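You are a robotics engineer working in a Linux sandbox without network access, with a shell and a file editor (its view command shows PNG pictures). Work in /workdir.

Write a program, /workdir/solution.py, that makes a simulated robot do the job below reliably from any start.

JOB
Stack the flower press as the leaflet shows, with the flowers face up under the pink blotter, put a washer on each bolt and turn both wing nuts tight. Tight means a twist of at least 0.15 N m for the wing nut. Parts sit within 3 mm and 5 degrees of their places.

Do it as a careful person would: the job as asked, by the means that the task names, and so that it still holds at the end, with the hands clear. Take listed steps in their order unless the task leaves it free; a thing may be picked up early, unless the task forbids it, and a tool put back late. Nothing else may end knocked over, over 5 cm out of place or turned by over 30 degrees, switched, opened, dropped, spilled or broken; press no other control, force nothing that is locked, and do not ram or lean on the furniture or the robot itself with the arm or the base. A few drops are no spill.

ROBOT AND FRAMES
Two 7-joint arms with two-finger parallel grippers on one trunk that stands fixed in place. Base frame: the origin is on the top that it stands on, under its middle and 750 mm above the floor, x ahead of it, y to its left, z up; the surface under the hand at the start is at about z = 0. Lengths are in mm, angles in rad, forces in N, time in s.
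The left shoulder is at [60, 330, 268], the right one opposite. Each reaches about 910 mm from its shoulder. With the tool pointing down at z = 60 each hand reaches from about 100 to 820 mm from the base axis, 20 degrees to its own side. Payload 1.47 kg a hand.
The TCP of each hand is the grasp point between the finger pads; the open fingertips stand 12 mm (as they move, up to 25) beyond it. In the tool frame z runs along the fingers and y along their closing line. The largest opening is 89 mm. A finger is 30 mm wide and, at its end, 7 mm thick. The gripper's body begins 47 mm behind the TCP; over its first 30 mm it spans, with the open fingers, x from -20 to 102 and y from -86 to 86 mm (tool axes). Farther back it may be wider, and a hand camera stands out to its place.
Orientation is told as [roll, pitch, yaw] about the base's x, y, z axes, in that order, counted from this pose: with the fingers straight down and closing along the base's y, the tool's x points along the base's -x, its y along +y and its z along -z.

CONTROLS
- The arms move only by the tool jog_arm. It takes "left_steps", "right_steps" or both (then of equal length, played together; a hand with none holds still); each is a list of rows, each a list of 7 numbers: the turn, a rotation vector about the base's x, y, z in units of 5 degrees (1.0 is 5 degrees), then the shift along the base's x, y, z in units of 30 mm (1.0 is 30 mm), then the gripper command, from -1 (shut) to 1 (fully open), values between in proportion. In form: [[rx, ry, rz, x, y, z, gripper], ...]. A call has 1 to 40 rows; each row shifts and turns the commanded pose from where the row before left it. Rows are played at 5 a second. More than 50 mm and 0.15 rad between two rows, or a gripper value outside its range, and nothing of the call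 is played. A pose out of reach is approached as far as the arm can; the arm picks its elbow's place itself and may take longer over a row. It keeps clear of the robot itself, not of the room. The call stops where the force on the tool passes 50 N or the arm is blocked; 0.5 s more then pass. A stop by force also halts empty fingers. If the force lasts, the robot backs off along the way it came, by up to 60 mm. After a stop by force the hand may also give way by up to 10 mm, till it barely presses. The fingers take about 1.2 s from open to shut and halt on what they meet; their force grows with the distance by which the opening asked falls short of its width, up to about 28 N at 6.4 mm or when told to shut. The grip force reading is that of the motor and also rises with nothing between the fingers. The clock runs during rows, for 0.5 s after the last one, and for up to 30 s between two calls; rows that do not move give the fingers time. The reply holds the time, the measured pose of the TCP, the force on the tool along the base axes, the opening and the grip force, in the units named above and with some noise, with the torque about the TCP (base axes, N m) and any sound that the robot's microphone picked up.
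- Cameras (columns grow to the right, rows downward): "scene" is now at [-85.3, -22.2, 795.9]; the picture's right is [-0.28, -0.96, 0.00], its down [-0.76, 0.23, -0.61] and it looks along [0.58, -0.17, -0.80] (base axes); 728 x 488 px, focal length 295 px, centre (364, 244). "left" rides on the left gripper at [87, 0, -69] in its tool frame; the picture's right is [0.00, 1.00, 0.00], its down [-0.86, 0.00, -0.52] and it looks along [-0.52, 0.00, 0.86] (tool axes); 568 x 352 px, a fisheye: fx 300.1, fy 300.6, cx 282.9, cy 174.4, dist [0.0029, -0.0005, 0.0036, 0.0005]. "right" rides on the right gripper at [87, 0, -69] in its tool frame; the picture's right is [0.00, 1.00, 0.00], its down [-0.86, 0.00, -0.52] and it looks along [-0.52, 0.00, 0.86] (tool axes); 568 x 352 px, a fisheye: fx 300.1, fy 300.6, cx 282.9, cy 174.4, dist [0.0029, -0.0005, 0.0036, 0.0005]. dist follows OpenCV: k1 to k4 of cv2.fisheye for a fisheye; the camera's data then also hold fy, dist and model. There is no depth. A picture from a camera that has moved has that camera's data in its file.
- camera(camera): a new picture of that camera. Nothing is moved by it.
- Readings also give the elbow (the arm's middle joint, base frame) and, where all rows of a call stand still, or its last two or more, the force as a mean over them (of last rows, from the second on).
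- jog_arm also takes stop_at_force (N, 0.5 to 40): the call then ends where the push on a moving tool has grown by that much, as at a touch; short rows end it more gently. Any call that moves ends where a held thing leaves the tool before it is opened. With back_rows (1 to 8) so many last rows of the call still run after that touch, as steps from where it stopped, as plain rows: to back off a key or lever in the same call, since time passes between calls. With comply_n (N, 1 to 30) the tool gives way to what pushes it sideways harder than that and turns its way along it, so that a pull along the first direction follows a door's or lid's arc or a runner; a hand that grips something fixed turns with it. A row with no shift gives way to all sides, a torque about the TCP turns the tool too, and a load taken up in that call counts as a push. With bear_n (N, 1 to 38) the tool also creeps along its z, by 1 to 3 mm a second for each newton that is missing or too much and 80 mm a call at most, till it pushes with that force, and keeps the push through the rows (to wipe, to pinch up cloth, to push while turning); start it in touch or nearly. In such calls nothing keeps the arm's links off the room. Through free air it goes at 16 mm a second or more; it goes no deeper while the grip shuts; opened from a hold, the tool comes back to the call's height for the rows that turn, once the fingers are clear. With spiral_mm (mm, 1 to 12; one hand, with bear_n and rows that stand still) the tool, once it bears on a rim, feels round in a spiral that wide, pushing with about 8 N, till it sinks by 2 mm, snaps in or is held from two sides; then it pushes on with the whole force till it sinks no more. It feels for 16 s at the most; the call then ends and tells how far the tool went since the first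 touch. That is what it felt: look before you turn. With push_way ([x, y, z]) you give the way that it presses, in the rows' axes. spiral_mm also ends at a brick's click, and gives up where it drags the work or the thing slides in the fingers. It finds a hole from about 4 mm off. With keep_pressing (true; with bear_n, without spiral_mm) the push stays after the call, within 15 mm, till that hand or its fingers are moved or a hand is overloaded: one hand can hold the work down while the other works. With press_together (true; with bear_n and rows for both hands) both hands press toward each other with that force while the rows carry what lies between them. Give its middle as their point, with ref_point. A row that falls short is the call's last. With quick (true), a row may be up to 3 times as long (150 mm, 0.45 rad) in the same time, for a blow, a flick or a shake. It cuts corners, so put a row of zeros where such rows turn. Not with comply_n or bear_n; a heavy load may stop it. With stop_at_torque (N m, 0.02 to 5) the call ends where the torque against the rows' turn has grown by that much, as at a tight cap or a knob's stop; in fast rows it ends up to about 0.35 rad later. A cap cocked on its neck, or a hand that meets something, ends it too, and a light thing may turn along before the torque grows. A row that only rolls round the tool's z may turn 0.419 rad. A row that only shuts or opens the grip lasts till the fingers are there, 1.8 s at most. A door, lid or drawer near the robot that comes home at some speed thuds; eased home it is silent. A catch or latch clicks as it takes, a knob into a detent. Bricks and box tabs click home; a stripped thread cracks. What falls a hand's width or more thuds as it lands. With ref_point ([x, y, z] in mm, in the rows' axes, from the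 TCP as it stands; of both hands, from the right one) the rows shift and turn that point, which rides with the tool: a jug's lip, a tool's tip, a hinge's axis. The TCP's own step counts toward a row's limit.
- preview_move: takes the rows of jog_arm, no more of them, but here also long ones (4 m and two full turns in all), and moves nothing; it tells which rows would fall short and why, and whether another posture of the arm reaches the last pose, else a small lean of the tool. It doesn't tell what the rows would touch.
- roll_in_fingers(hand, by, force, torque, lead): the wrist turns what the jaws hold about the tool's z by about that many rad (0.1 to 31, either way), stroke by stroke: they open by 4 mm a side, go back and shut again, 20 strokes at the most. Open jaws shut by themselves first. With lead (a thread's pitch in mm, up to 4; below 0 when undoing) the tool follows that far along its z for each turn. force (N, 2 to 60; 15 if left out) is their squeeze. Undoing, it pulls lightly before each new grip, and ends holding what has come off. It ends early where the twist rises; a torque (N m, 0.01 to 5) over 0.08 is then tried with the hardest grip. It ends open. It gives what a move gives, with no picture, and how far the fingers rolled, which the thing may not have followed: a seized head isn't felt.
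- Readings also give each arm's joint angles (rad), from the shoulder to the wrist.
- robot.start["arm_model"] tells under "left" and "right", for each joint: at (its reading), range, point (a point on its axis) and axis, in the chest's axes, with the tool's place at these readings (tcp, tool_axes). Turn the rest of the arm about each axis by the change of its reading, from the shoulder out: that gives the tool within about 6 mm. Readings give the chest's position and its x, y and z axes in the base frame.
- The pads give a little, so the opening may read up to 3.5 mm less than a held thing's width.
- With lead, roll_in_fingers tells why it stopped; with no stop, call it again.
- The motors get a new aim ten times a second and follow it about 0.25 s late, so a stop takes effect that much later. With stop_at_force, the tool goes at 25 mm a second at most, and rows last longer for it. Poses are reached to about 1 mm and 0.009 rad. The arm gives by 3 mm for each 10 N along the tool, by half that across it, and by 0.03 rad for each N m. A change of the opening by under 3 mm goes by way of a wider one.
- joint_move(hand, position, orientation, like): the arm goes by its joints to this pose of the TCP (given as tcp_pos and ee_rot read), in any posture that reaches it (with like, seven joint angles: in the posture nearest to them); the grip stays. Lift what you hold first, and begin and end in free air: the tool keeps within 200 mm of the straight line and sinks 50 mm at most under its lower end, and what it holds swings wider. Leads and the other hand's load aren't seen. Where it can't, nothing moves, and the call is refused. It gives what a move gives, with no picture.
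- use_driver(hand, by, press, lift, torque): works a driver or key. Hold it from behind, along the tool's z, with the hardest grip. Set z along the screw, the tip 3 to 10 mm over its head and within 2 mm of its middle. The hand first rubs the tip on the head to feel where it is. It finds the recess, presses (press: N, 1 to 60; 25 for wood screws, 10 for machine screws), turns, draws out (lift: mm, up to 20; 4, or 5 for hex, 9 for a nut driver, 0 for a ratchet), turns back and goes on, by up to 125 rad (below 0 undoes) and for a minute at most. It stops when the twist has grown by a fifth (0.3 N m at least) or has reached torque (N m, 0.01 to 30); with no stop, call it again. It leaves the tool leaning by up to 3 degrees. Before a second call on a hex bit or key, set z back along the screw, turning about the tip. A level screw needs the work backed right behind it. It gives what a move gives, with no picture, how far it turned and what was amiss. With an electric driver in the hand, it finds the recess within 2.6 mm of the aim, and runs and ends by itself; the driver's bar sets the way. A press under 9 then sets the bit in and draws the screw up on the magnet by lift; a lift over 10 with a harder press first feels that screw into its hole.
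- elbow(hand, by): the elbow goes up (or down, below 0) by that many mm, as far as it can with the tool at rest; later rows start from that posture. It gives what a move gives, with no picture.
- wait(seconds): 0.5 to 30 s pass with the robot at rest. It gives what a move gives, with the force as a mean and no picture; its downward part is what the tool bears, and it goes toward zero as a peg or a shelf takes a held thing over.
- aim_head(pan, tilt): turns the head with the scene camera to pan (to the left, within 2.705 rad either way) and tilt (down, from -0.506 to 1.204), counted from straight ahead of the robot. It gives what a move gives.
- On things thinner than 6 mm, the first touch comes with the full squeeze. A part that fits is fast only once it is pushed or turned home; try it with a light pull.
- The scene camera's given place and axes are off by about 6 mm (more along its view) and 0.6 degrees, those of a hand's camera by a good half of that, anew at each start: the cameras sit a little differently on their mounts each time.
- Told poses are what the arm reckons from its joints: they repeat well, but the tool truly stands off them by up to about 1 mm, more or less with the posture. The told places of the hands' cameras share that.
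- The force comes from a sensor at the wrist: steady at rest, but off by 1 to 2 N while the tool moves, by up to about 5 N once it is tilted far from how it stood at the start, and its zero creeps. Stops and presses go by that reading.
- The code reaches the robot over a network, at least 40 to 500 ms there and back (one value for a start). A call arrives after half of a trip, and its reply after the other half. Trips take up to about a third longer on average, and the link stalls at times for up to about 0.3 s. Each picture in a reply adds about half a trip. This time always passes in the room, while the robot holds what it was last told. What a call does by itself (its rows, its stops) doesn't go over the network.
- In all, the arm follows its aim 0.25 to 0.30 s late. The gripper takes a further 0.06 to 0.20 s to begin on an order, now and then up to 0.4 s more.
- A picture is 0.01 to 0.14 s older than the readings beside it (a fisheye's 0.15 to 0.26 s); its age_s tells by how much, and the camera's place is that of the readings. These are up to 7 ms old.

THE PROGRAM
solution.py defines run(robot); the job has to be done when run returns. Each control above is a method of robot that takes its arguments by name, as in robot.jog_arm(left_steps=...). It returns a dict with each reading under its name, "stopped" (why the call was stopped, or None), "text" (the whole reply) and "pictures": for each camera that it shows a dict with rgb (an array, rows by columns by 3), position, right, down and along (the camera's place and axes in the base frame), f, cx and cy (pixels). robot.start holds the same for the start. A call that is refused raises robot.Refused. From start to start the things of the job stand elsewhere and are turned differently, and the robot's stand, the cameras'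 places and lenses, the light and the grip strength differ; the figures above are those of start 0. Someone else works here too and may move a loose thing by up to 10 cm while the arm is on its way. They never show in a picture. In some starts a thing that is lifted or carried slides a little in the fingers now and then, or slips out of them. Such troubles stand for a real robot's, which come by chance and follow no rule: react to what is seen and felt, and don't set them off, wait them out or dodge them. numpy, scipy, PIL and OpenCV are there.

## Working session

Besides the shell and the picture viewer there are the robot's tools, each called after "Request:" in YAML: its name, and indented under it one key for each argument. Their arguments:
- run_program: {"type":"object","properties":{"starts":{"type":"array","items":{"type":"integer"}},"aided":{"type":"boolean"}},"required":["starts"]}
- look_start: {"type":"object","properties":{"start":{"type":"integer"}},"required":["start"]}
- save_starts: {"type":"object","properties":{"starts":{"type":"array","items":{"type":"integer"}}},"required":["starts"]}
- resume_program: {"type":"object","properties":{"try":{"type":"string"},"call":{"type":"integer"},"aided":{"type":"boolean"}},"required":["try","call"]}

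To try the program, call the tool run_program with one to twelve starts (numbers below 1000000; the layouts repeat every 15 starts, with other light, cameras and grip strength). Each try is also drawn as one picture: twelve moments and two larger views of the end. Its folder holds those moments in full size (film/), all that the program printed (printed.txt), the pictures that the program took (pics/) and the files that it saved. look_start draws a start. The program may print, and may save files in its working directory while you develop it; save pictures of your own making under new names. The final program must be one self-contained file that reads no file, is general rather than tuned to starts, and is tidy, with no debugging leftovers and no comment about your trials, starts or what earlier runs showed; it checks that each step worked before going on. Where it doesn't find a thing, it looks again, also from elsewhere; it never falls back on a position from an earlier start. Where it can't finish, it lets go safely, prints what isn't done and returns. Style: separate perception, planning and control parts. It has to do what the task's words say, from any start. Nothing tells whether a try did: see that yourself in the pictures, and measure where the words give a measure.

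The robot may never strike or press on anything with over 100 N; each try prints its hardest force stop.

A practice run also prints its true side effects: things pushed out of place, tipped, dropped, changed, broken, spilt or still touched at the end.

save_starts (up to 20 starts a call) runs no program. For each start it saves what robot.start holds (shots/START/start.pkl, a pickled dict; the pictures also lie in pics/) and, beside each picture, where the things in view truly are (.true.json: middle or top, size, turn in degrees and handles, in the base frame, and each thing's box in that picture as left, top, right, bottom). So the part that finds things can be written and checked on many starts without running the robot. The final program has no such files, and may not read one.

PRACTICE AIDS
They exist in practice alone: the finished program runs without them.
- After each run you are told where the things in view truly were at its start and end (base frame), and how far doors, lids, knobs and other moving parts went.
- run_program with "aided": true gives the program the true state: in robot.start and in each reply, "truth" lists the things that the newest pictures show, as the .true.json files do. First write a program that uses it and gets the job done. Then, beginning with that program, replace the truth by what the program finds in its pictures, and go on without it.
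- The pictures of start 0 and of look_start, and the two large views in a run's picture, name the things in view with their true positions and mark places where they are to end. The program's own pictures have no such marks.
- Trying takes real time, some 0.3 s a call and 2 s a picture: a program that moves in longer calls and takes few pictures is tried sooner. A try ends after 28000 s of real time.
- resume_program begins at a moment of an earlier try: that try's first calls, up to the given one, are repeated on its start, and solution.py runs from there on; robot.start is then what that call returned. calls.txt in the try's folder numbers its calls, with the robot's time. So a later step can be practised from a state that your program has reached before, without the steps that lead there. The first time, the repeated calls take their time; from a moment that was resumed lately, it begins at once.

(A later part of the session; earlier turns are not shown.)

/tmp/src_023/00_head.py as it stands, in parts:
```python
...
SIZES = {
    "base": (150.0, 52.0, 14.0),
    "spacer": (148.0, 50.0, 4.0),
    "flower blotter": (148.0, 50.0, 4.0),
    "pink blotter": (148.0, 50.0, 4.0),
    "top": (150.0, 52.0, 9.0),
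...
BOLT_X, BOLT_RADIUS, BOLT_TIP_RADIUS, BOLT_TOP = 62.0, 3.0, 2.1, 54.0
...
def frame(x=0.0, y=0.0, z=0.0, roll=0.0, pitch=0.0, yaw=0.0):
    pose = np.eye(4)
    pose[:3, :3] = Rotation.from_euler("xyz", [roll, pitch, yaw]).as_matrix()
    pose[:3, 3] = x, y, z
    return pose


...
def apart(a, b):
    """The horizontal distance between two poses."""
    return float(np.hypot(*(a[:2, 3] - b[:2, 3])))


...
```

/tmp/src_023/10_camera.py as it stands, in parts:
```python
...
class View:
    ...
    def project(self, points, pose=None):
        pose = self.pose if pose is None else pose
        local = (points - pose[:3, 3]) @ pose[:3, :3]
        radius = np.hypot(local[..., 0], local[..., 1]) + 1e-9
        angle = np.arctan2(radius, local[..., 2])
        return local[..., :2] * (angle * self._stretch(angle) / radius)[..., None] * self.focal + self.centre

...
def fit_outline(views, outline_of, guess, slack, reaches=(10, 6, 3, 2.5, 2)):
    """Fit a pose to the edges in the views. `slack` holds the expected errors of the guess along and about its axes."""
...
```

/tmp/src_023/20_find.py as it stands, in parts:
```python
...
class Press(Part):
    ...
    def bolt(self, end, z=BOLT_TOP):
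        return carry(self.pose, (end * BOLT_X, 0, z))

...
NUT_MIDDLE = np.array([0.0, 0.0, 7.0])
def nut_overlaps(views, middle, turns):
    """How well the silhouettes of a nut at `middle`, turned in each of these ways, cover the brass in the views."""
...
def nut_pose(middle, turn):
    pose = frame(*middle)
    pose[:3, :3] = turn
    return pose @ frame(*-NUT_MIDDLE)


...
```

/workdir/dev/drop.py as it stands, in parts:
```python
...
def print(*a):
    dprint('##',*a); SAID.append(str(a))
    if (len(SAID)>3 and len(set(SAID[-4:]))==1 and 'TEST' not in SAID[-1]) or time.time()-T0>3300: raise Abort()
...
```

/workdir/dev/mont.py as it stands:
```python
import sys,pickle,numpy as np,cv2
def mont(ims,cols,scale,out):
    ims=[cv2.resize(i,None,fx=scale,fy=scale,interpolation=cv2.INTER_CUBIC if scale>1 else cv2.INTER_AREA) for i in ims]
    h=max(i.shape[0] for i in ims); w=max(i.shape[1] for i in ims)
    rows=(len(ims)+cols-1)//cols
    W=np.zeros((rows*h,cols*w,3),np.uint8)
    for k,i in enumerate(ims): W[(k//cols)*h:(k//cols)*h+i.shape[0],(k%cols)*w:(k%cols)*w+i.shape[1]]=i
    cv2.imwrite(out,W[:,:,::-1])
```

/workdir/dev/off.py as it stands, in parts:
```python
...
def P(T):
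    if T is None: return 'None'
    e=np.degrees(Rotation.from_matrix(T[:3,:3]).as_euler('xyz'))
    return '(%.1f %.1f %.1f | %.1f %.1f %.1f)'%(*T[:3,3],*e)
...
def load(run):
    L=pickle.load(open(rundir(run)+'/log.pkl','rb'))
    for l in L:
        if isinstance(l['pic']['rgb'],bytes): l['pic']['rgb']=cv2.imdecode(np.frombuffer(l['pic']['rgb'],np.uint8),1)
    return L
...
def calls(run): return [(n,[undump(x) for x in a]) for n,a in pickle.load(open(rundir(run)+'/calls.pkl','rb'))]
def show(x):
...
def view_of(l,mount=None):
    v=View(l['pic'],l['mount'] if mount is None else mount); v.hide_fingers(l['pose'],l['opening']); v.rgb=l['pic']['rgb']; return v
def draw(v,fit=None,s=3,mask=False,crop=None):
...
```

View /workdir/runs/022_start124/film.png

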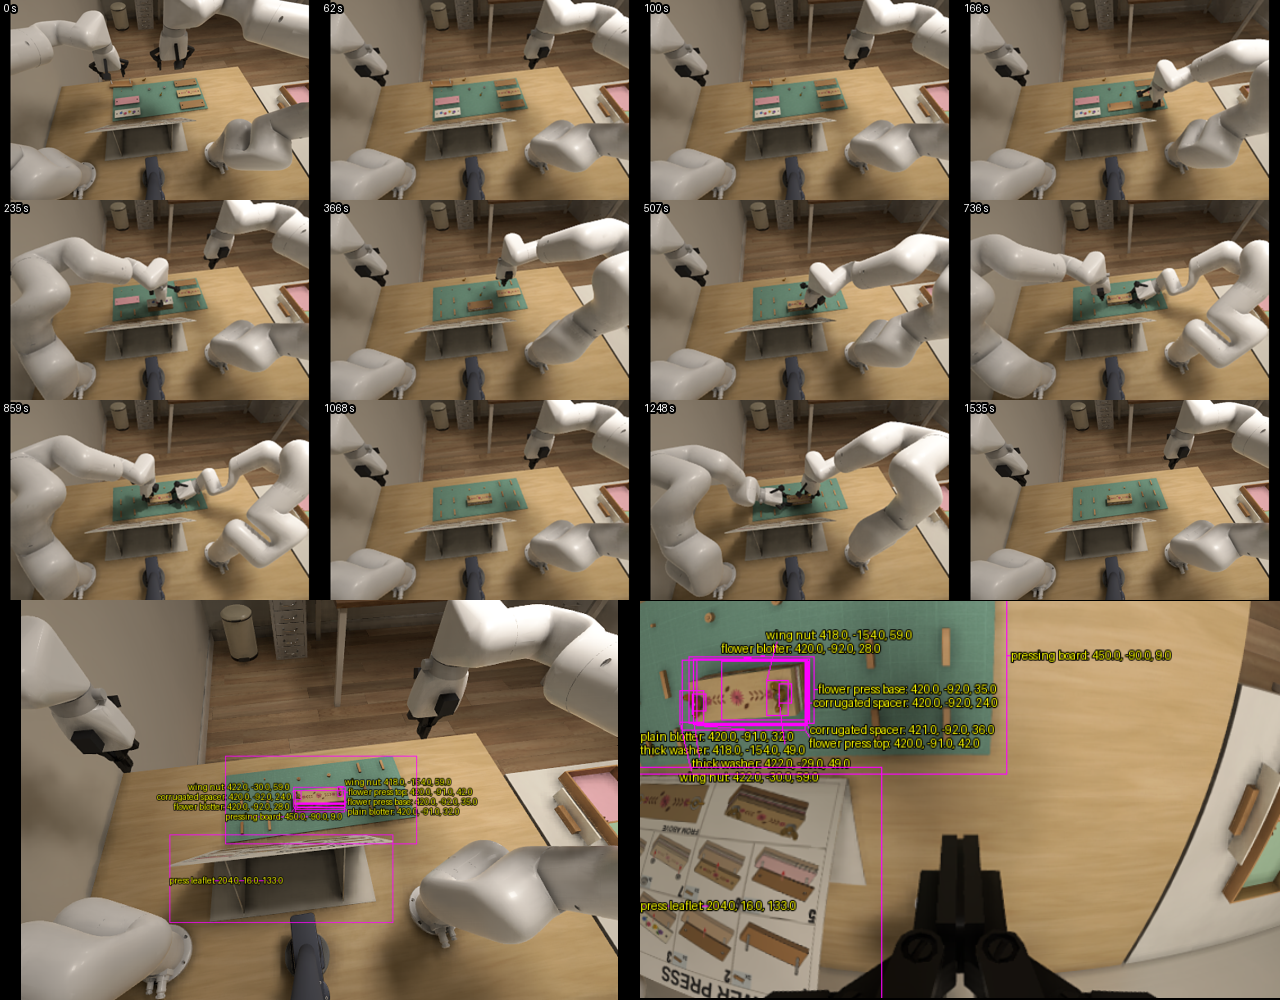

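Request:
run_program:
  starts: [129,130,131,132,133,134,135,136,137,138,139,140]

```text
start 129: the program ran to its end; ended at 1269 s after 665 calls; force stops 0; side effects: none; picture: runs/023_start129/film.png
truly, at the start (base frame, mm): flower press base middle [404.0, 18.0, 35.0], turned 175.0 degrees; corrugated spacer middle [536.0, -135.0, 18.0], turned 90.0 degrees; flower blotter middle [364.0, 255.0, 18.0], turned 90.0 degrees; plain blotter middle [450.0, 255.0, 18.0], turned 90.0 degrees; corrugated spacer middle [364.0, -135.0, 18.0], turned 90.0 degrees; flower press top middle [450.0, -135.0, 21.0], turned 90.0 degrees; thick washer middle [520.0, 10.0, 17.0], turned 90.0 degrees; thick washer middle [520.0, 110.0, 17.0], turned 90.0 degrees; wing nut middle [618.0, 157.0, 9.0], turned 157.0 degrees; wing nut middle [613.0, 363.0, 9.0], turned -128.0 degrees; press leaflet middle [189.0, -34.0, 133.0], turned 89.0 degrees; pressing board middle [450.0, 60.0, 9.0], turned 90.0 degrees
truly, at the end (base frame, mm): flower press base middle [419.0, 60.0, 35.0], turned 88.0 degrees; corrugated spacer middle [419.0, 59.0, 36.0], turned 88.0 degrees; flower blotter middle [419.0, 59.0, 28.0], turned 88.0 degrees; plain blotter middle [419.0, 59.0, 32.0], turned 88.0 degrees; corrugated spacer middle [420.0, 59.0, 24.0], turned 88.0 degrees; flower press top middle [419.0, 60.0, 42.0], turned 88.0 degrees; thick washer middle [417.0, -2.0, 49.0], turned 47.0 degrees; thick washer middle [421.0, 121.0, 49.0], turned 59.0 degrees; wing nut middle [422.0, 122.0, 59.0], turned -85.0 degrees; wing nut middle [417.0, -2.0, 59.0], turned 54.0 degrees; pressing board middle [450.0, 60.0, 9.0], turned 90.0 degrees; press leaflet middle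 [189.0, -34.0, 133.0], turned 89.0 degrees
Trouble with starting the left nut: the nut has moved.
The left nut sits on its washer and bears 0.34 N m.
The right nut sits on its washer and bears 0.35 N m.
The left nut sits on its washer and bears 0.36 N m.
The press is stacked and tight.

start 130: the program ran to its end; ended at 1399 s after 713 calls; force stops 0; side effects: none; picture: runs/023_start130/film.png
truly, at the start (base frame, mm): flower press base middle [427.0, 49.0, 35.0], turned 11.0 degrees; corrugated spacer middle [562.0, -107.0, 18.0], turned 92.0 degrees; flower blotter middle [374.0, 276.0, 18.0], turned 92.0 degrees; plain blotter middle [460.0, 279.0, 18.0], turned 92.0 degrees; corrugated spacer middle [390.0, -114.0, 18.0], turned 92.0 degrees; flower press top middle [476.0, -110.0, 21.0], turned 92.0 degrees; thick washer middle [540.0, 37.0, 17.0], turned 92.0 degrees; thick washer middle [536.0, 137.0, 17.0], turned 92.0 degrees; wing nut middle [380.0, 142.0, 17.0], turned -29.0 degrees; wing nut middle [306.0, 44.0, 9.0], turned 73.0 degrees; pressing board middle [468.0, 84.0, 9.0], turned 92.0 degrees; press leaflet middle [173.0, 23.0, 133.0], turned 92.0 degrees
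truly, at the end (base frame, mm): flower press base middle [452.0, 84.0, 35.0], turned -89.0 degrees; corrugated spacer middle [452.0, 83.0, 36.0], turned 91.0 degrees; flower blotter middle [451.0, 83.0, 28.0], turned 91.0 degrees; plain blotter middle [452.0, 84.0, 32.0], turned 92.0 degrees; corrugated spacer middle [452.0, 84.0, 24.0], turned 91.0 degrees; flower press top middle [452.0, 85.0, 42.0], turned 91.0 degrees; thick washer middle [453.0, 22.0, 49.0], turned 54.0 degrees; thick washer middle [450.0, 146.0, 49.0], turned 66.0 degrees; wing nut middle [451.0, 146.0, 59.0], turned -66.0 degrees; wing nut middle [453.0, 22.0, 59.0], turned -83.0 degrees; pressing board middle [468.0, 84.0, 9.0], turned 92.0 degrees; press leaflet middle [173.0, 23.0, 133.0], turned 92.0 degrees
The left nut sits on its washer and bears 0.33 N m.
The right nut sits on its washer and bears 0.33 N m.
The left nut sits on its washer and bears 0.39 N m.
The press is stacked and tight.

start 131: the program ran to its end; ended at 1286 s after 663 calls; force stops 0; side effects: none; picture: runs/023_start131/film.png
truly, at the start (base frame, mm): flower press base middle [485.0, -90.0, 35.0], turned -80.0 degrees; corrugated spacer middle [570.0, -251.0, 18.0], turned 95.0 degrees; flower blotter middle [366.0, 124.0, 18.0], turned 95.0 degrees; plain blotter middle [452.0, 131.0, 18.0], turned 95.0 degrees; corrugated spacer middle [398.0, -265.0, 18.0], turned 95.0 degrees; flower press top middle [484.0, -258.0, 21.0], turned 95.0 degrees; thick washer middle [542.0, -107.0, 17.0], turned 95.0 degrees; thick washer middle [533.0, -8.0, 17.0], turned 95.0 degrees; wing nut middle [583.0, 31.0, 17.0], turned 175.0 degrees; wing nut middle [513.0, 221.0, 17.0], turned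 163.0 degrees; pressing board middle [468.0, -63.0, 9.0], turned 95.0 degrees; press leaflet middle [182.0, -42.0, 133.0], turned 95.0 degrees
truly, at the end (base frame, mm): flower press base middle [438.0, -69.0, 35.0], turned -88.0 degrees; corrugated spacer middle [438.0, -69.0, 36.0], turned 92.0 degrees; flower blotter middle [438.0, -69.0, 28.0], turned 92.0 degrees; plain blotter middle [439.0, -69.0, 32.0], turned 92.0 degrees; corrugated spacer middle [439.0, -69.0, 24.0], turned 93.0 degrees; flower press top middle [438.0, -69.0, 42.0], turned 93.0 degrees; thick washer middle [441.0, -130.0, 49.0], turned 29.0 degrees; thick washer middle [436.0, -7.0, 49.0], turned 45.0 degrees; wing nut middle [436.0, -7.0, 59.0], turned 53.0 degrees; wing nut middle [441.0, -131.0, 59.0], turned -170.0 degrees; pressing board middle [468.0, -63.0, 9.0], turned 95.0 degrees; press leaflet middle [182.0, -42.0, 133.0], turned 95.0 degrees
The left nut sits on its washer and bears 0.37 N m.
The right nut sits on its washer and bears 0.48 N m.
The left nut sits on its washer and bears 0.40 N m.
The press is stacked and tight.

start 132: the program ran to its end; ended at 1415 s after 679 calls; force stops 0; side effects: none; picture: runs/023_start132/film.png
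truly, at the start (base frame, mm): flower press base middle [414.0, 131.0, 35.0], turned 52.0 degrees; corrugated spacer middle [566.0, -87.0, 18.0], turned 94.0 degrees; flower blotter middle [370.0, 291.0, 18.0], turned 94.0 degrees; plain blotter middle [456.0, 297.0, 18.0], turned 94.0 degrees; corrugated spacer middle [394.0, -98.0, 18.0], turned 94.0 degrees; flower press top middle [480.0, -93.0, 21.0], turned 94.0 degrees; thick washer middle [541.0, 56.0, 17.0], turned 94.0 degrees; thick washer middle [535.0, 156.0, 17.0], turned 94.0 degrees; wing nut middle [496.0, 15.0, 17.0], turned 82.0 degrees; wing nut middle [565.0, 268.0, 17.0], turned 57.0 degrees; press leaflet middle [179.0, -1.0, 133.0], turned 93.0 degrees; pressing board middle [468.0, 102.0, 9.0], turned 94.0 degrees
truly, at the end (base frame, mm): flower press base middle [422.0, 97.0, 35.0], turned -92.0 degrees; corrugated spacer middle [422.0, 97.0, 36.0], turned 88.0 degrees; flower blotter middle [422.0, 97.0, 28.0], turned 88.0 degrees; plain blotter middle [423.0, 97.0, 32.0], turned 88.0 degrees; corrugated spacer middle [423.0, 97.0, 24.0], turned 89.0 degrees; flower press top middle [422.0, 98.0, 42.0], turned 88.0 degrees; thick washer middle [421.0, 36.0, 49.0], turned 141.0 degrees; thick washer middle [424.0, 159.0, 49.0], turned 153.0 degrees; wing nut middle [424.0, 159.0, 59.0], turned -88.0 degrees; wing nut middle [421.0, 35.0, 59.0], turned 43.0 degrees; pressing board middle [468.0, 102.0, 9.0], turned 94.0 degrees
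Trouble with starting the right nut: the nut has moved.
The left nut sits on its washer and bears 0.35 N m.
The right nut sits on its washer and bears 0.33 N m.
The left nut sits on its washer and bears 0.35 N m.
The press is stacked and tight.

start 133: the program ran to its end; ended at 1341 s after 718 calls; force stops 0; side effects: none; picture: runs/023_start133/film.png
truly, at the start (base frame, mm): flower press base middle [415.0, 10.0, 35.0], turned 90.0 degrees; corrugated spacer middle [536.0, -185.0, 18.0], turned 90.0 degrees; flower blotter middle [364.0, 205.0, 18.0], turned 90.0 degrees; plain blotter middle [450.0, 205.0, 18.0], turned 90.0 degrees; corrugated spacer middle [364.0, -185.0, 18.0], turned 90.0 degrees; flower press top middle [450.0, -185.0, 21.0], turned 90.0 degrees; thick washer middle [520.0, -40.0, 17.0], turned 90.0 degrees; thick washer middle [520.0, 60.0, 17.0], turned 90.0 degrees; wing nut middle [317.0, 17.0, 12.0], turned -155.0 degrees; wing nut middle [474.0, 60.0, 17.0], turned -133.0 degrees; pressing board middle [450.0, 10.0, 9.0], turned 90.0 degrees; press leaflet middle [178.0, -7.0, 133.0], turned 89.0 degrees
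truly, at the end (base frame, mm): flower press base middle [418.0, 14.0, 35.0], turned 90.0 degrees; corrugated spacer middle [418.0, 13.0, 36.0], turned 90.0 degrees; flower blotter middle [418.0, 13.0, 28.0], turned 90.0 degrees; plain blotter middle [418.0, 14.0, 32.0], turned 90.0 degrees; corrugated spacer middle [418.0, 14.0, 24.0], turned 90.0 degrees; flower press top middle [418.0, 13.0, 42.0], turned 90.0 degrees; thick washer middle [418.0, -49.0, 49.0], turned 130.0 degrees; thick washer middle [417.0, 75.0, 49.0], turned 53.0 degrees; wing nut middle [418.0, -48.0, 59.0], turned -9.0 degrees; wing nut middle [418.0, 76.0, 59.0], turned 116.0 degrees; pressing board middle [450.0, 10.0, 9.0], turned 90.0 degrees
The left nut sits on its washer and bears 0.35 N m.
The right nut sits on its washer and bears 0.41 N m.
The left nut sits on its washer and bears 0.46 N m.
The press is stacked and tight.

start 134: the program ran to its end; ended at 1374 s after 749 calls; force stops 0; side effects: none; picture: runs/023_start134/film.png
truly, at the start (base frame, mm): flower press base middle [385.0, -104.0, 35.0], turned 100.0 degrees; corrugated spacer middle [537.0, -287.0, 18.0], turned 90.0 degrees; flower blotter middle [363.0, 102.0, 18.0], turned 90.0 degrees; plain blotter middle [449.0, 103.0, 18.0], turned 90.0 degrees; corrugated spacer middle [365.0, -288.0, 18.0], turned 90.0 degrees; flower press top middle [451.0, -287.0, 21.0], turned 90.0 degrees; thick washer middle [521.0, -142.0, 17.0], turned 90.0 degrees; thick washer middle [520.0, -42.0, 17.0], turned 90.0 degrees; wing nut middle [611.0, 34.0, 9.0], turned 18.0 degrees; wing nut middle [488.0, 237.0, 9.0], turned 105.0 degrees; pressing board middle [450.0, -92.0, 9.0], turned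 90.0 degrees; press leaflet middle [204.0, -47.0, 133.0], turned 92.0 degrees
truly, at the end (base frame, mm): flower press base middle [426.0, -79.0, 35.0], turned 89.0 degrees; flower blotter middle [427.0, -79.0, 28.0], turned 89.0 degrees; plain blotter middle [426.0, -79.0, 32.0], turned 89.0 degrees; corrugated spacer middle [427.0, -80.0, 24.0], turned 88.0 degrees; flower press top middle [426.0, -80.0, 42.0], turned 89.0 degrees; thick washer middle [425.0, -142.0, 49.0], turned 101.0 degrees; thick washer middle [427.0, -18.0, 49.0], turned 132.0 degrees; wing nut middle [428.0, -17.0, 59.0], turned 127.0 degrees; wing nut middle [425.0, -141.0, 59.0], turned 180.0 degrees; pressing board middle [450.0, -92.0, 9.0], turned 90.0 degrees; press leaflet middle [204.0, -47.0, 133.0], turned 92.0 degrees
Trouble with starting the left nut: the nut has moved.
The left nut sits on its washer and bears 0.34 N m.
Trouble with tightening the right nut: the nut is not seen on its bolt.
The right nut sits on its washer and bears 0.34 N m.
The left nut sits on its washer and bears 0.40 N m.
The press is stacked and tight.

start 135: the program ran to its end; ended at 1377 s after 734 calls; force stops 0; side effects: none; picture: runs/023_start135/film.png
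truly, at the start (base frame, mm): flower press base middle [344.0, 52.0, 35.0], turned -76.0 degrees; corrugated spacer middle [534.0, -170.0, 18.0], turned 89.0 degrees; flower blotter middle [367.0, 222.0, 18.0], turned 89.0 degrees; plain blotter middle [453.0, 221.0, 18.0], turned 89.0 degrees; corrugated spacer middle [362.0, -168.0, 18.0], turned 89.0 degrees; flower press top middle [448.0, -169.0, 21.0], turned 89.0 degrees; thick washer middle [520.0, -25.0, 17.0], turned 89.0 degrees; thick washer middle [521.0, 75.0, 17.0], turned 89.0 degrees; wing nut middle [554.0, 236.0, 17.0], turned -30.0 degrees; wing nut middle [630.0, 97.0, 9.0], turned 175.0 degrees; pressing board middle [450.0, 26.0, 9.0], turned 89.0 degrees; press leaflet middle [175.0, 60.0, 133.0], turned 90.0 degrees
truly, at the end (base frame, mm): flower press base middle [418.0, 28.0, 35.0], turned -95.0 degrees; corrugated spacer middle [418.0, 27.0, 36.0], turned 86.0 degrees; flower blotter middle [419.0, 28.0, 28.0], turned 86.0 degrees; plain blotter middle [418.0, 28.0, 32.0], turned 86.0 degrees; corrugated spacer middle [418.0, 28.0, 24.0], turned 86.0 degrees; flower press top middle [418.0, 28.0, 42.0], turned 85.0 degrees; thick washer middle [414.0, -34.0, 49.0], turned 125.0 degrees; thick washer middle [423.0, 89.0, 49.0], turned 141.0 degrees; wing nut middle [423.0, 90.0, 59.0], turned 110.0 degrees; wing nut middle [413.0, -34.0, 59.0], turned 37.0 degrees; press leaflet middle [175.0, 60.0, 133.0], turned 90.0 degrees; pressing board middle [451.0, 26.0, 9.0], turned 89.0 degrees
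The left nut sits on its washer and bears 0.37 N m.
Trouble with tightening the right nut: the nut binds 5.1 mm above its washer.
The right nut sits on its washer and bears 0.35 N m.
The left nut sits on its washer and bears 0.36 N m.
The press is stacked and tight.

start 136: the program ran to its end; ended at 1545 s after 638 calls; force stops 0; side effects: none; picture: runs/023_start136/film.png
truly, at the start (base frame, mm): flower press base middle [384.0, 58.0, 35.0], turned -150.0 degrees; corrugated spacer middle [536.0, -135.0, 18.0], turned 90.0 degrees; flower blotter middle [364.0, 255.0, 18.0], turned 90.0 degrees; plain blotter middle [450.0, 255.0, 18.0], turned 90.0 degrees; corrugated spacer middle [364.0, -135.0, 18.0], turned 90.0 degrees; flower press top middle [450.0, -135.0, 21.0], turned 90.0 degrees; thick washer middle [520.0, 10.0, 17.0], turned 90.0 degrees; thick washer middle [520.0, 110.0, 17.0], turned 90.0 degrees; wing nut middle [610.0, 34.0, 9.0], turned 139.0 degrees; wing nut middle [297.0, 242.0, 9.0], turned -71.0 degrees; pressing board middle [450.0, 60.0, 9.0], turned 90.0 degrees; press leaflet middle [181.0, -7.0, 133.0], turned 93.0 degrees
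truly, at the end (base frame, mm): flower press base middle [422.0, 56.0, 35.0], turned 86.0 degrees; corrugated spacer middle [422.0, 56.0, 36.0], turned 86.0 degrees; flower blotter middle [422.0, 55.0, 28.0], turned 86.0 degrees; plain blotter middle [422.0, 56.0, 32.0], turned 86.0 degrees; corrugated spacer middle [422.0, 55.0, 24.0], turned 86.0 degrees; flower press top middle [422.0, 55.0, 42.0], turned 86.0 degrees; thick washer middle [418.0, -6.0, 49.0], turned 134.0 degrees; thick washer middle [426.0, 118.0, 49.0], turned 146.0 degrees; wing nut middle [418.0, -6.0, 59.0], turned -144.0 degrees; wing nut middle [426.0, 118.0, 59.0], turned 84.0 degrees; pressing board middle [450.0, 60.0, 9.0], turned 90.0 degrees
The left nut sits on its washer and bears 0.43 N m.
The right nut sits on its washer and bears 0.35 N m.
The left nut sits on its washer and bears 0.35 N m.
The press is stacked and tight.

start 137: the program ran to its end; ended at 1320 s after 636 calls; force stops 0; side effects: none; picture: runs/023_start137/film.png
truly, at the start (base frame, mm): flower press base middle [412.0, -13.0, 35.0], turned 20.0 degrees; corrugated spacer middle [564.0, -231.0, 18.0], turned 93.0 degrees; flower blotter middle [369.0, 148.0, 18.0], turned 93.0 degrees; plain blotter middle [455.0, 153.0, 18.0], turned 93.0 degrees; corrugated spacer middle [392.0, -241.0, 18.0], turned 93.0 degrees; flower press top middle [478.0, -236.0, 21.0], turned 93.0 degrees; thick washer middle [539.0, -87.0, 17.0], turned 93.0 degrees; thick washer middle [533.0, 13.0, 17.0], turned 93.0 degrees; wing nut middle [552.0, -48.0, 17.0], turned 35.0 degrees; wing nut middle [592.0, 111.0, 10.0], turned -151.0 degrees; pressing board middle [466.0, -42.0, 9.0], turned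 93.0 degrees; press leaflet middle [188.0, -28.0, 133.0], turned 89.0 degrees
truly, at the end (base frame, mm): flower press base middle [439.0, -44.0, 35.0], turned 91.0 degrees; corrugated spacer middle [439.0, -44.0, 36.0], turned 92.0 degrees; flower blotter middle [439.0, -45.0, 28.0], turned 91.0 degrees; plain blotter middle [439.0, -44.0, 32.0], turned 92.0 degrees; corrugated spacer middle [439.0, -45.0, 24.0], turned 91.0 degrees; flower press top middle [439.0, -44.0, 42.0], turned 91.0 degrees; thick washer middle [441.0, -106.0, 49.0], turned 124.0 degrees; thick washer middle [437.0, 18.0, 49.0], turned 53.0 degrees; wing nut middle [437.0, 18.0, 59.0], turned -28.0 degrees; wing nut middle [440.0, -106.0, 59.0], turned 37.0 degrees; pressing board middle [467.0, -42.0, 9.0], turned 93.0 degrees; press leaflet middle [188.0, -28.0, 133.0], turned 89.0 degrees
The left nut sits on its washer and bears 0.47 N m.
The right nut sits on its washer and bears 0.45 N m.
The left nut sits on its washer and bears 0.43 N m.
The press is stacked and tight.

start 138: the program ran to its end; ended at 1400 s after 729 calls; force stops 0; side effects: none; picture: runs/023_start138/film.png
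truly, at the start (base frame, mm): flower press base middle [374.0, -75.0, 35.0], turned -28.0 degrees; corrugated spacer middle [536.0, -235.0, 18.0], turned 90.0 degrees; flower blotter middle [364.0, 155.0, 18.0], turned 90.0 degrees; plain blotter middle [450.0, 155.0, 18.0], turned 90.0 degrees; corrugated spacer middle [364.0, -235.0, 18.0], turned 90.0 degrees; flower press top middle [450.0, -235.0, 21.0], turned 90.0 degrees; thick washer middle [520.0, -90.0, 17.0], turned 90.0 degrees; thick washer middle [520.0, 10.0, 17.0], turned 90.0 degrees; wing nut middle [357.0, 32.0, 17.0], turned -84.0 degrees; wing nut middle [605.0, 15.0, 9.0], turned 111.0 degrees; press leaflet middle [179.0, 41.0, 133.0], turned 90.0 degrees; pressing board middle [450.0, -40.0, 9.0], turned 90.0 degrees
truly, at the end (base frame, mm): flower press base middle [432.0, -38.0, 35.0], turned 83.0 degrees; corrugated spacer middle [432.0, -38.0, 36.0], turned 83.0 degrees; flower blotter middle [432.0, -38.0, 28.0], turned 83.0 degrees; plain blotter middle [433.0, -38.0, 32.0], turned 83.0 degrees; corrugated spacer middle [432.0, -38.0, 24.0], turned 83.0 degrees; flower press top middle [432.0, -39.0, 42.0], turned 83.0 degrees; thick washer middle [424.0, -100.0, 49.0], turned 115.0 degrees; thick washer middle [440.0, 23.0, 49.0], turned 44.0 degrees; wing nut middle [440.0, 23.0, 59.0], turned 64.0 degrees; wing nut middle [424.0, -100.0, 59.0], turned -34.0 degrees; pressing board middle [450.0, -40.0, 9.0], turned 90.0 degrees; press leaflet middle [179.0, 41.0, 133.0], turned 90.0 degrees
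Trouble with starting the left nut: the nut has moved.
The left nut sits on its washer and bears 0.36 N m.
The right nut sits on its washer and bears 0.39 N m.
The left nut sits on its washer and bears 0.37 N m.
The press is stacked and tight.

start 139: the program ran to its end; ended at 1309 s after 693 calls; force stops 0; side effects: none; picture: runs/023_start139/film.png
truly, at the start (base frame, mm): flower press base middle [595.0, 139.0, 32.0], turned 82.0 degrees; corrugated spacer middle [536.0, -285.0, 18.0], turned 90.0 degrees; flower blotter middle [364.0, 105.0, 18.0], turned 90.0 degrees; plain blotter middle [450.0, 105.0, 18.0], turned 90.0 degrees; corrugated spacer middle [364.0, -285.0, 18.0], turned 90.0 degrees; flower press top middle [450.0, -285.0, 21.0], turned 90.0 degrees; thick washer middle [520.0, -140.0, 17.0], turned 90.0 degrees; thick washer middle [520.0, -40.0, 17.0], turned 90.0 degrees; wing nut middle [613.0, -14.0, 9.0], turned -57.0 degrees; wing nut middle [465.0, -107.0, 17.0], turned 147.0 degrees; press leaflet middle [204.0, 16.0, 133.0], turned 88.0 degrees; pressing board middle [450.0, -90.0, 9.0], turned 90.0 degrees
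truly, at the end (base frame, mm): flower press base middle [420.0, -91.0, 35.0], turned 90.0 degrees; corrugated spacer middle [420.0, -91.0, 36.0], turned 90.0 degrees; flower blotter middle [420.0, -90.0, 28.0], turned 90.0 degrees; plain blotter middle [420.0, -92.0, 32.0], turned 90.0 degrees; corrugated spacer middle [420.0, -91.0, 24.0], turned 90.0 degrees; flower press top middle [420.0, -91.0, 42.0], turned 90.0 degrees; thick washer middle [420.0, -154.0, 49.0], turned 118.0 degrees; thick washer middle [420.0, -30.0, 49.0], turned 44.0 degrees; wing nut middle [420.0, -153.0, 59.0], turned 168.0 degrees; wing nut middle [420.0, -29.0, 59.0], turned 21.0 degrees; pressing board middle [450.0, -90.0, 9.0], turned 90.0 degrees; press leaflet middle [204.0, 16.0, 133.0], turned 88.0 degrees
The left nut sits on its washer and bears 0.42 N m.
The right nut sits on its washer and bears 0.42 N m.
The left nut sits on its washer and bears 0.44 N m.
The press is stacked and tight.

start 140: the program ran to its end; ended at 1359 s after 666 calls; force stops 0; side effects: none; picture: runs/023_start140/film.png
truly, at the start (base frame, mm): flower press base middle [349.0, -12.0, 35.0], turned -76.0 degrees; corrugated spacer middle [536.0, -235.0, 18.0], turned 90.0 degrees; flower blotter middle [364.0, 155.0, 18.0], turned 90.0 degrees; plain blotter middle [450.0, 155.0, 18.0], turned 90.0 degrees; corrugated spacer middle [364.0, -235.0, 18.0], turned 90.0 degrees; flower press top middle [450.0, -235.0, 21.0], turned 90.0 degrees; thick washer middle [520.0, -90.0, 17.0], turned 90.0 degrees; thick washer middle [520.0, 10.0, 17.0], turned 90.0 degrees; wing nut middle [564.0, -51.0, 17.0], turned 122.0 degrees; wing nut middle [623.0, -137.0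, 9.0], turned 140.0 degrees; pressing board middle [450.0, -40.0, 9.0], turned 90.0 degrees; press leaflet middle [184.0, -4.0, 133.0], turned 88.0 degrees
truly, at the end (base frame, mm): flower press base middle [420.0, -38.0, 35.0], turned -93.0 degrees; corrugated spacer middle [419.0, -38.0, 36.0], turned 86.0 degrees; flower blotter middle [420.0, -37.0, 28.0], turned 86.0 degrees; plain blotter middle [420.0, -38.0, 32.0], turned 86.0 degrees; corrugated spacer middle [420.0, -38.0, 24.0], turned 87.0 degrees; flower press top middle [420.0, -38.0, 42.0], turned 87.0 degrees; thick washer middle [416.0, -100.0, 49.0], turned 30.0 degrees; thick washer middle [423.0, 24.0, 49.0], turned 46.0 degrees; wing nut middle [423.0, 24.0, 59.0], turned 18.0 degrees; wing nut middle [416.0, -100.0, 59.0], turned -47.0 degrees; pressing board middle [450.0, -40.0, 9.0], turned 90.0 degrees
The left nut sits on its washer and bears 0.35 N m.
The right nut sits on its washer and bears 0.39 N m.
The left nut sits on its washer and bears 0.43 N m.
The press is stacked and tight.
```

```bash
cd /workdir; grep -n -B22 -A3 "Trouble with tightening" runs/023_start135/out.txt | cut -c1-200;  echo; grep -n -B12 -A12 "Trouble with tightening" runs/023_start134/out.txt | cut -c1-200; for s in 129 132 134 138; do echo == $s; grep -E "fit_part|has moved" runs/023_start$s/out.txt | grep -B1 -A1 "has moved" | cut -c1-120; done
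```

```text
640-   . 1146 r n1 (419.1 -34.7 78.4 | 0.3 0.2 100.0) w14.0/13.5 F[-1.9, -3.7, -1.3] Tz0.06 J1 51 ey -248 ['turn_about', 'wind_up'] {'stop_at_torque': 0.66}  
641-   . 1148 r n1 (419.2 -34.7 78.0 | -0.1 0.4 97.8) w14.0/13.5 F[-1.6, -3.5, -0.4] Tz0.06 J1 51 ey -248 ['turn_about', 'wind_up'] {'stop_at_torque': 0.66}  
642-   . 1150 r n1 (419.2 -34.8 78.3 | -0.1 0.2 95.4) w14.0/13.5 F[-1.5, -3.2, -0.9] Tz0.07 J1 51 ey -248 ['turn_about', 'wind_up'] {'stop_at_torque': 0.66}  
643-   . 1152 r n1 (419.2 -34.8 78.1 | 0.0 0.3 93.0) w14.0/13.5 F[-1.8, -3.5, -0.3] Tz0.08 J1 52 ey -247 ['turn_about', 'wind_up'] {'stop_at_torque': 0.66}  
644-   . 1154 r n2 (419.1 -33.8 77.9 | 0.0 0.3 93.0) w42.0/42.0 F[-0.1, -1.0, -0.4] Tz0.01 J1 52 ey -247 ['set_opening', 'turn_tight']   
645-   . 1159 r n24 (418.9 -34.1 78.0 | 0.0 0.2 -76.7) w42.0/42.0 F[-0.5, -0.8, -0.7] Tz0.00 J1 30 ey -265 ['turn_tight', 'tighten']   
646-   . 1162 r n2 (418.8 -34.0 78.0 | 0.0 0.2 -76.9) w14.0/13.5 F[-0.6, -1.1, -0.4] Tz0.01 J1 30 ey -265 ['set_opening', 'turn_tight']   
647-   . 1167 r n27 (418.6 -34.1 77.9 | -0.2 0.0 -166.5) w15.6/13.5 F[-0.6, -0.8, -0.7] Tz0.11 J1 39 ey -258 ['turn_about', 'turn_tight'] {'stop_at_torque': 0.12} stopped in row 18 (right hand): the t
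648-   . 1169 r n1 (418.8 -34.0 78.0 | -0.2 0.1 -168.5) w16.4/13.5 F[0.2, -1.0, -0.3] Tz0.22 J1 40 ey -258 ['turn_about', 'wind_up'] {'stop_at_torque': 0.66}  
649-   . 1171 r n1 (418.7 -33.9 78.0 | -0.2 0.1 -170.8) w17.6/13.5 F[0.0, -1.1, -0.1] Tz0.29 J1 40 ey -257 ['turn_about', 'wind_up'] {'stop_at_torque': 0.66}  
650-   . 1173 r n1 (418.6 -33.8 78.0 | -0.2 0.0 -172.7) w18.4/13.5 F[-0.3, -1.0, -0.4] Tz0.33 J1 40 ey -257 ['turn_about', 'wind_up'] {'stop_at_torque': 0.66}  
651-   . 1175 r n1 (418.4 -34.0 78.0 | -0.2 0.0 -175.0) w19.2/13.5 F[-0.3, -1.4, -0.4] Tz0.38 J1 40 ey -257 ['turn_about', 'wind_up'] {'stop_at_torque': 0.66}  
652-   . 1177 r n2 (418.7 -34.2 78.1 | -0.2 0.0 -175.8) w42.0/42.0 F[0.1, -0.8, -0.6] Tz0.01 J1 40 ey -257 ['set_opening', 'tighten']   
653-   . 1178 r n2 (419.0 -34.4 108.1 | -0.2 0.1 -175.7) w42.0/42.0 F[-0.4, -1.4, -0.6] Tz0.01 J1 40 ey -269 ['lift', 'tighten']   
654-   . 1181 r n6 (398.9 3.8 112.1 | -0.1 0.0 -179.9) w0.0/0.0 F[-0.1, -1.2, -0.6] Tz0.00 J1 43 ey -258 ['travel', 'close_views']   
655-   pic 118 right ['close_views', 'see_nut']
656-   . 1183 r n7 (398.5 -75.9 112.0 | -0.1 0.0 -179.9) w0.0/0.0 F[-0.3, -1.1, -0.5] Tz0.00 J1 39 ey -294 ['travel', 'close_views']   
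657-   pic 119 right ['close_views', 'see_nut']
658- > fit_seated_nut #109 (417.8 -36.0 55.3 | 0.0 0.0 36.7) cpu 0.4
659-   . 1185 r n4 (399.1 -76.4 210.0 | -0.1 0.1 -179.9) w0.0/0.0 F[0.1, -0.9, -0.6] Tz0.00 J1 38 ey -323 ['lift', 'park']   
660-   . 1188 l n2 (423.7 98.3 35.6 | 0.4 60.0 87.9) w70.0/70.4 F[-0.3, 1.7, 0.5] Tz0.04 J1 45 ey 228 ['set_opening', 'release']   
661-   . 1190 l n7 (423.8 98.3 210.3 | 0.4 60.0 87.9) w70.0/70.4 F[-0.3, 1.8, 0.4] Tz0.04 J1 49 ey 354 ['lift', 'park']   
662:## Trouble with tightening the right nut: the nut binds 5.1 mm above its washer.
663-   . 1198 l n13 (413.4 76.4 139.6 | 0.1 -0.2 179.7) w0.0/0.0 F[0.2, 1.1, -0.9] Tz0.00 J1 37 ey 298 ['travel', 'close_views']   
664-   pic 120 left ['close_views', 'see_press']
665-   . 1200 l n7 (413.2 -23.8 139.8 | 0.1 -0.2 179.7) w0.0/0.0 F[0.0, 1.1, -1.1] Tz0.00 J1 42 ey 254 ['travel', 'close_views']   

693-   . 1175 r n34 (429.5 -141.2 78.1 | 0.2 0.1 156.0) w15.2/13.5 F[-0.3, -1.2, 0.3] Tz0.08 J1 17 ey -300 ['turn_about', 'turn_tight'] {'stop_at_torque': 0.12} stopped in row 29 (right hand): the tor
694-   . 1177 r n1 (429.7 -141.4 78.1 | 0.2 0.1 153.9) w15.8/13.5 F[0.0, -0.6, 0.3] Tz0.16 J1 17 ey -300 ['turn_about', 'wind_up'] {'stop_at_torque': 0.66}  
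695-   . 1180 r n1 (429.8 -141.7 78.1 | 0.3 0.2 151.7) w16.8/13.5 F[-0.3, -0.5, 0.2] Tz0.20 J1 17 ey -300 ['turn_about', 'wind_up'] {'stop_at_torque': 0.66}  
696-   . 1181 r n1 (429.5 -142.0 78.3 | 0.4 0.2 149.6) w18.2/13.5 F[-0.9, -2.6, 1.0] Tz0.30 J1 17 ey -299 ['turn_about', 'wind_up'] {'stop_at_torque': 0.66}  
697-   . 1184 r n1 (429.3 -142.0 78.3 | 0.2 0.0 147.4) w18.8/13.5 F[-0.8, -2.8, 1.0] Tz0.37 J1 17 ey -300 ['turn_about', 'wind_up'] {'stop_at_torque': 0.66}  
698-   . 1186 r n2 (429.4 -140.9 78.1 | 0.2 0.0 146.9) w41.6/42.0 F[-0.4, 0.2, 0.1] Tz-0.01 J1 17 ey -299 ['set_opening', 'tighten']   
699-   . 1187 r n2 (429.1 -141.6 108.3 | 0.2 0.0 146.9) w41.6/42.0 F[-0.4, 0.0, 0.1] Tz-0.01 J1 17 ey -306 ['lift', 'tighten']   
700-   . 1190 r n9 (411.6 -102.8 112.2 | -0.1 -0.1 -180.0) w0.0/0.0 F[-0.3, 0.0, 0.0] Tz-0.01 J1 20 ey -301 ['travel', 'close_views']   
701-   pic 135 right ['close_views', 'see_nut']
702-   . 1192 r n7 (411.0 -183.4 112.4 | -0.1 0.0 179.9) w0.0/0.0 F[-0.4, 0.2, 0.0] Tz-0.02 J1 15 ey -318 ['travel', 'close_views']   
703-   pic 136 right ['close_views', 'see_nut']
704- > fit_seated_nut #127 None cpu 0.5
705:## Trouble with tightening the right nut: the nut is not seen on its bolt.
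706-   . 1194 r n2 (411.3 -183.4 130.1 | -0.1 0.0 -180.0) w0.0/0.0 F[-0.3, 0.0, 0.3] Tz-0.03 J1 15 ey -321 ['lift', 'let_go']   
707-   . 1195 r n4 (410.8 -183.3 209.8 | -0.1 0.0 179.9) w0.0/0.0 F[-0.3, 0.1, 0.0] Tz-0.02 J1 15 ey -332 ['lift', 'park']   
708-   . 1198 l n2 (429.0 -7.0 35.6 | -0.1 59.9 90.2) w64.7/64.5 F[1.1, 1.0, -0.9] Tz-0.13 J1 35 ey 237 ['set_opening', 'release']   
709-   . 1200 l n7 (428.5 -7.6 129.5 | -0.2 59.9 90.1) w64.7/64.5 F[1.0, 0.5, -0.7] Tz-0.11 J1 36 ey 278 ['lift', 'let_go']   
710-   . 1201 l n4 (429.2 -7.2 209.4 | -0.1 59.9 90.2) w64.7/64.5 F[1.0, 1.0, -0.7] Tz-0.11 J1 36 ey 312 ['lift', 'park']   
711-   . 1208 r n12 (422.4 -131.1 139.0 | 0.0 0.0 180.0) w0.0/0.0 F[-0.4, 0.0, 0.2] Tz0.00 J1 35 ey -315 ['travel', 'close_views']   
712-   pic 137 right ['close_views', 'see_press']
713-   . 1210 r n7 (422.5 -31.1 139.1 | 0.0 -0.1 180.0) w0.0/0.0 F[-0.5, 0.0, 0.1] Tz-0.02 J1 40 ey -276 ['travel', 'close_views']   
714-   pic 138 right ['close_views', 'see_press']
715- > fit_seated_nut #129 (428.2 -16.3 51.9 | 0.0 -0.0 128.6) cpu 0.3
716- > fit_seated_nut #130 (426.7 -140.2 51.2 | 0.0 -0.0 -179.4) cpu 0.3
717- > read_press #130 PRESS (426.8 -79.2 8.0 | 0.0 -0.0 89.4) L5 w[-1, 1] n[-1, 1] s0.81 cpu 0.7
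== 129
 > fit_part #79 nut (619.1 157.5 -0.9 | 0.0 0.0 -23.3) s0.82 cpu 0.9
## Trouble with starting the left nut: the nut has moved.
 > fit_part #86 nut (610.9 251.0 -1.5 | 0.0 0.0 -11.2) s0.82 cpu 0.8
== 132
 > fit_part #91 nut (564.1 266.8 8.5 | -0.0 0.0 -122.7) s0.87 cpu 0.9
## Trouble with starting the right nut: the nut has moved.
 > fit_part #98 nut (501.0 299.0 8.1 | 0.0 0.0 79.7) s0.90 cpu 1.0
== 134
 > fit_part #82 nut (610.5 34.2 -0.4 | -0.0 -0.0 17.3) s0.80 cpu 0.8
## Trouble with starting the left nut: the nut has moved.
 > fit_part #89 nut (603.5 5.5 -0.2 | 0.0 0.0 17.1) s0.89 cpu 0.7
== 138
 > fit_part #87 nut (356.6 31.6 7.5 | -0.0 0.0 -83.7) s0.90 cpu 0.8
## Trouble with starting the left nut: the nut has moved.
 > fit_part #94 nut (388.6 75.4 7.7 | -0.0 0.0 -79.0) s0.89 cpu 1.1
```

```bash
cd /workdir && cat > /tmp/v9.py <<'EOF'
exec(open('/workdir/dev/off.py').read())
rows=[]
for run,i in (('023_start135',109),('023_start134',127)):
    L=load(run); C=calls(run); n,a=C[i]; print(n,a[0],show(a[1]),a[2])
    views=[view_of(L[k]) for k in a[0]]; press,end=a[1],a[2]; print(press.bolt(end))
    turns = np.array([frame(yaw=yaw)[:3, :3] for yaw in np.radians(np.arange(0, 180, 6))]); fits=[]
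    for z in np.linspace(press.height + SIZES["washer"][2], BOLT_TOP - 3, 4):
        middle = press.bolt(end, z + NUT_MIDDLE[2]); overlaps = nut_overlaps(views, middle, turns)
        start = nut_pose(middle, turns[np.argmax(overlaps)])
        f=fit_outline(views, nut_outline, start, (2, 2, 2, 1e-5, 1e-5, 0.1), (7, 5, 3, 2.5, 2)); fits.append(f)
        print(P(start),round(float(overlaps.max()),2),P(f.pose),round(f.support,2),round(f.seen),round(apart(f.pose, frame(*press.bolt(end))),1))
    f=max(fits,key=lambda f:f.support)
    rows.append(np.hstack([draw(v,f,s=4,mask=True,crop=(*v.project(press.bolt(end)),75)) for v in views]))
cv2.imwrite('/tmp/a.png',np.vstack(rows)[...,::-1])
EOF
python /tmp/v9.py; grep -E "fit_seated|read_press" runs/023_start135/out.txt | tail -22;  grep -E "fit_seated|read_press" runs/023_start134/out.txt | tail -22
```

```text
fit_seated_nut [118, 119] PRESS (421.3 26.3 8.0 | 0.0 -0.0 87.9) L5 w[-1, 1] n[-1, 1] s0.87 -1
[419.07502279 -35.63963951  62.00001626]
(419.1 -35.6 50.2 | 0.0 0.0 24.0) 0.42 (419.7 -34.3 50.7 | 0.0 -0.0 38.1) 0.36 216 1.5
(419.1 -35.6 53.1 | 0.0 0.0 24.0) 0.43 (418.0 -35.8 55.3 | 0.0 -0.0 37.8) 0.51 216 1.1
(419.1 -35.6 56.1 | 0.0 0.0 36.0) 0.49 (417.9 -35.8 55.2 | 0.0 0.0 37.7) 0.5 218 1.2
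(419.1 -35.6 59.0 | 0.0 0.0 42.0) 0.42 (417.8 -36.0 55.3 | 0.0 0.0 36.7) 0.52 218 1.3
fit_seated_nut [135, 136] PRESS (430.6 -81.0 8.0 | -0.0 0.0 90.8) L5 w[-1, 1] n[-1, 1] s0.89 -1
[ 431.42384589 -143.01772448   62.00000878]
(431.4 -143.0 50.2 | 0.0 0.0 174.0) 0.42 (431.4 -144.5 50.6 | 0.0 -0.0 167.6) 0.36 201 1.4
(431.4 -143.0 53.1 | 0.0 0.0 174.0) 0.46 (430.7 -143.5 52.9 | -0.0 0.0 173.1) 0.38 198 0.9
(431.4 -143.0 56.1 | 0.0 0.0 0.0) 0.47 (430.6 -143.5 57.8 | 0.0 0.0 -0.8) 0.48 199 1.0
(431.4 -143.0 59.0 | 0.0 0.0 0.0) 0.41 (430.5 -143.5 57.8 | 0.0 0.0 -0.9) 0.49 199 1.0
 > fit_seated_nut #104 (423.2 87.9 50.4 | 0.0 -0.0 113.4) cpu 0.4
 > fit_seated_nut #106 (423.1 88.1 50.9 | 0.0 -0.0 114.2) cpu 0.3
 > fit_seated_nut #107 (419.5 -35.7 56.4 | 0.0 -0.0 99.1) cpu 0.3
 > read_press #107 PRESS (421.3 26.3 8.0 | 0.0 -0.0 87.9) L5 w[-1, 1] n[-1, 1] s0.87 cpu 0.7
 > fit_seated_nut #108 (418.1 -35.9 56.5 | 0.0 0.0 98.7) cpu 0.4
 > fit_seated_nut #109 (417.8 -36.0 55.3 | 0.0 0.0 36.7) cpu 0.4
 > fit_seated_nut #111 (422.1 90.0 49.9 | 0.0 0.0 112.7) cpu 0.3
 > fit_seated_nut #112 (416.0 -34.4 50.8 | 0.0 0.0 38.3) cpu 0.3
 > read_press #112 PRESS (419.1 27.7 8.0 | 0.0 -0.0 86.9) L5 w[-1, 1] n[-1, 1] s0.92 cpu 0.8
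 > fit_seated_nut #115 (422.5 90.1 50.4 | 0.0 -0.0 112.9) cpu 0.3
 > fit_seated_nut #116 (416.6 -34.0 51.6 | 0.0 0.0 38.4) cpu 0.3
 > read_press #116 PRESS (419.4 28.0 8.0 | 0.0 -0.0 86.9) L5 w[-1, 1] n[-1, 1] s0.89 cpu 0.7
 > fit_seated_nut #117 (415.0 -34.0 49.3 | 0.0 0.0 37.8) cpu 0.4
 > fit_seated_nut #118 (412.5 -33.7 50.3 | 0.0 0.0 36.5) cpu 0.4
 > fit_seated_nut #120 (421.3 90.0 50.0 | 0.0 0.0 111.3) cpu 0.3
 > fit_seated_nut #121 (412.8 -34.0 51.1 | 0.0 0.0 36.6) cpu 0.3
 > read_press #121 PRESS (417.0 27.8 8.0 | 0.0 0.0 85.7) L5 w[-1, 1] n[-1, 1] s0.84 cpu 0.9
 > fit_seated_nut #122 (422.6 89.8 50.8 | 0.0 -0.0 111.4) cpu 0.5
 > fit_seated_nut #123 (423.2 89.9 50.2 | 0.0 -0.0 110.7) cpu 0.4
 > fit_seated_nut #125 (422.7 90.0 50.9 | 0.0 -0.0 111.0) cpu 0.3
 > fit_seated_nut #126 (413.8 -33.5 51.7 | 0.0 0.0 36.9) cpu 0.3
 > read_press #126 PRESS (417.9 28.2 8.0 | 0.0 -0.0 85.6) L5 w[-1, 1] n[-1, 1] s0.86 cpu 0.8
 > fit_seated_nut #122 (429.2 -18.2 49.8 | 0.0 0.0 129.5) cpu 0.4
 > fit_seated_nut #124 (429.7 -18.2 51.3 | 0.0 -0.0 129.5) cpu 0.3
 > fit_seated_nut #125 (431.6 -141.9 56.4 | 0.0 -0.0 84.2) cpu 0.3
 > read_press #125 PRESS (430.6 -81.0 8.0 | -0.0 0.0 90.8) L5 w[-1, 1] n[-1, 1] s0.89 cpu 0.8
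 > fit_seated_nut #126 (430.6 -141.8 57.3 | 0.0 -0.0 84.4) cpu 0.4
 > fit_seated_nut #127 None cpu 0.5
 > fit_seated_nut #129 (428.2 -16.3 51.9 | 0.0 -0.0 128.6) cpu 0.3
 > fit_seated_nut #130 (426.7 -140.2 51.2 | 0.0 -0.0 -179.4) cpu 0.3
 > read_press #130 PRESS (426.8 -79.2 8.0 | 0.0 -0.0 89.4) L5 w[-1, 1] n[-1, 1] s0.81 cpu 0.7
 > fit_seated_nut #133 (428.6 -16.7 50.3 | 0.0 -0.0 128.3) cpu 0.3
 > fit_seated_nut #134 (427.5 -141.1 50.4 | -0.0 0.0 0.8) cpu 0.3
 > read_press #134 PRESS (428.2 -80.0 8.0 | -0.0 0.0 89.4) L5 w[-1, 1] n[-1, 1] s0.87 cpu 0.8
 > fit_seated_nut #135 (426.3 -140.9 50.0 | -0.0 -0.0 -179.6) cpu 0.3
 > fit_seated_nut #136 (425.3 -141.0 50.2 | -0.0 -0.0 180.0) cpu 0.4
 > fit_seated_nut #138 (427.7 -16.5 51.7 | 0.0 -0.0 127.9) cpu 0.4
 > fit_seated_nut #139 (425.5 -140.4 51.1 | 0.0 -0.0 -179.4) cpu 0.3
 > read_press #139 PRESS (426.1 -79.4 8.0 | 0.0 -0.0 89.0) L5 w[-1, 1] n[-1, 1] s0.84 cpu 0.9
 > fit_seated_nut #140 (427.8 -17.2 49.8 | 0.0 0.0 127.9) cpu 0.4
 > fit_seated_nut #141 (427.8 -17.2 50.0 | 0.0 0.0 127.0) cpu 0.4
 > fit_seated_nut #143 (427.4 -16.8 52.0 | 0.0 -0.0 126.7) cpu 0.4
 > fit_seated_nut #144 (424.2 -140.5 51.2 | -0.0 0.0 0.1) cpu 0.3
 > read_press #144 PRESS (425.2 -79.6 8.0 | 0.0 -0.0 88.6) L5 w[-1, 1] n[-1, 1] s0.82 cpu 0.9
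```

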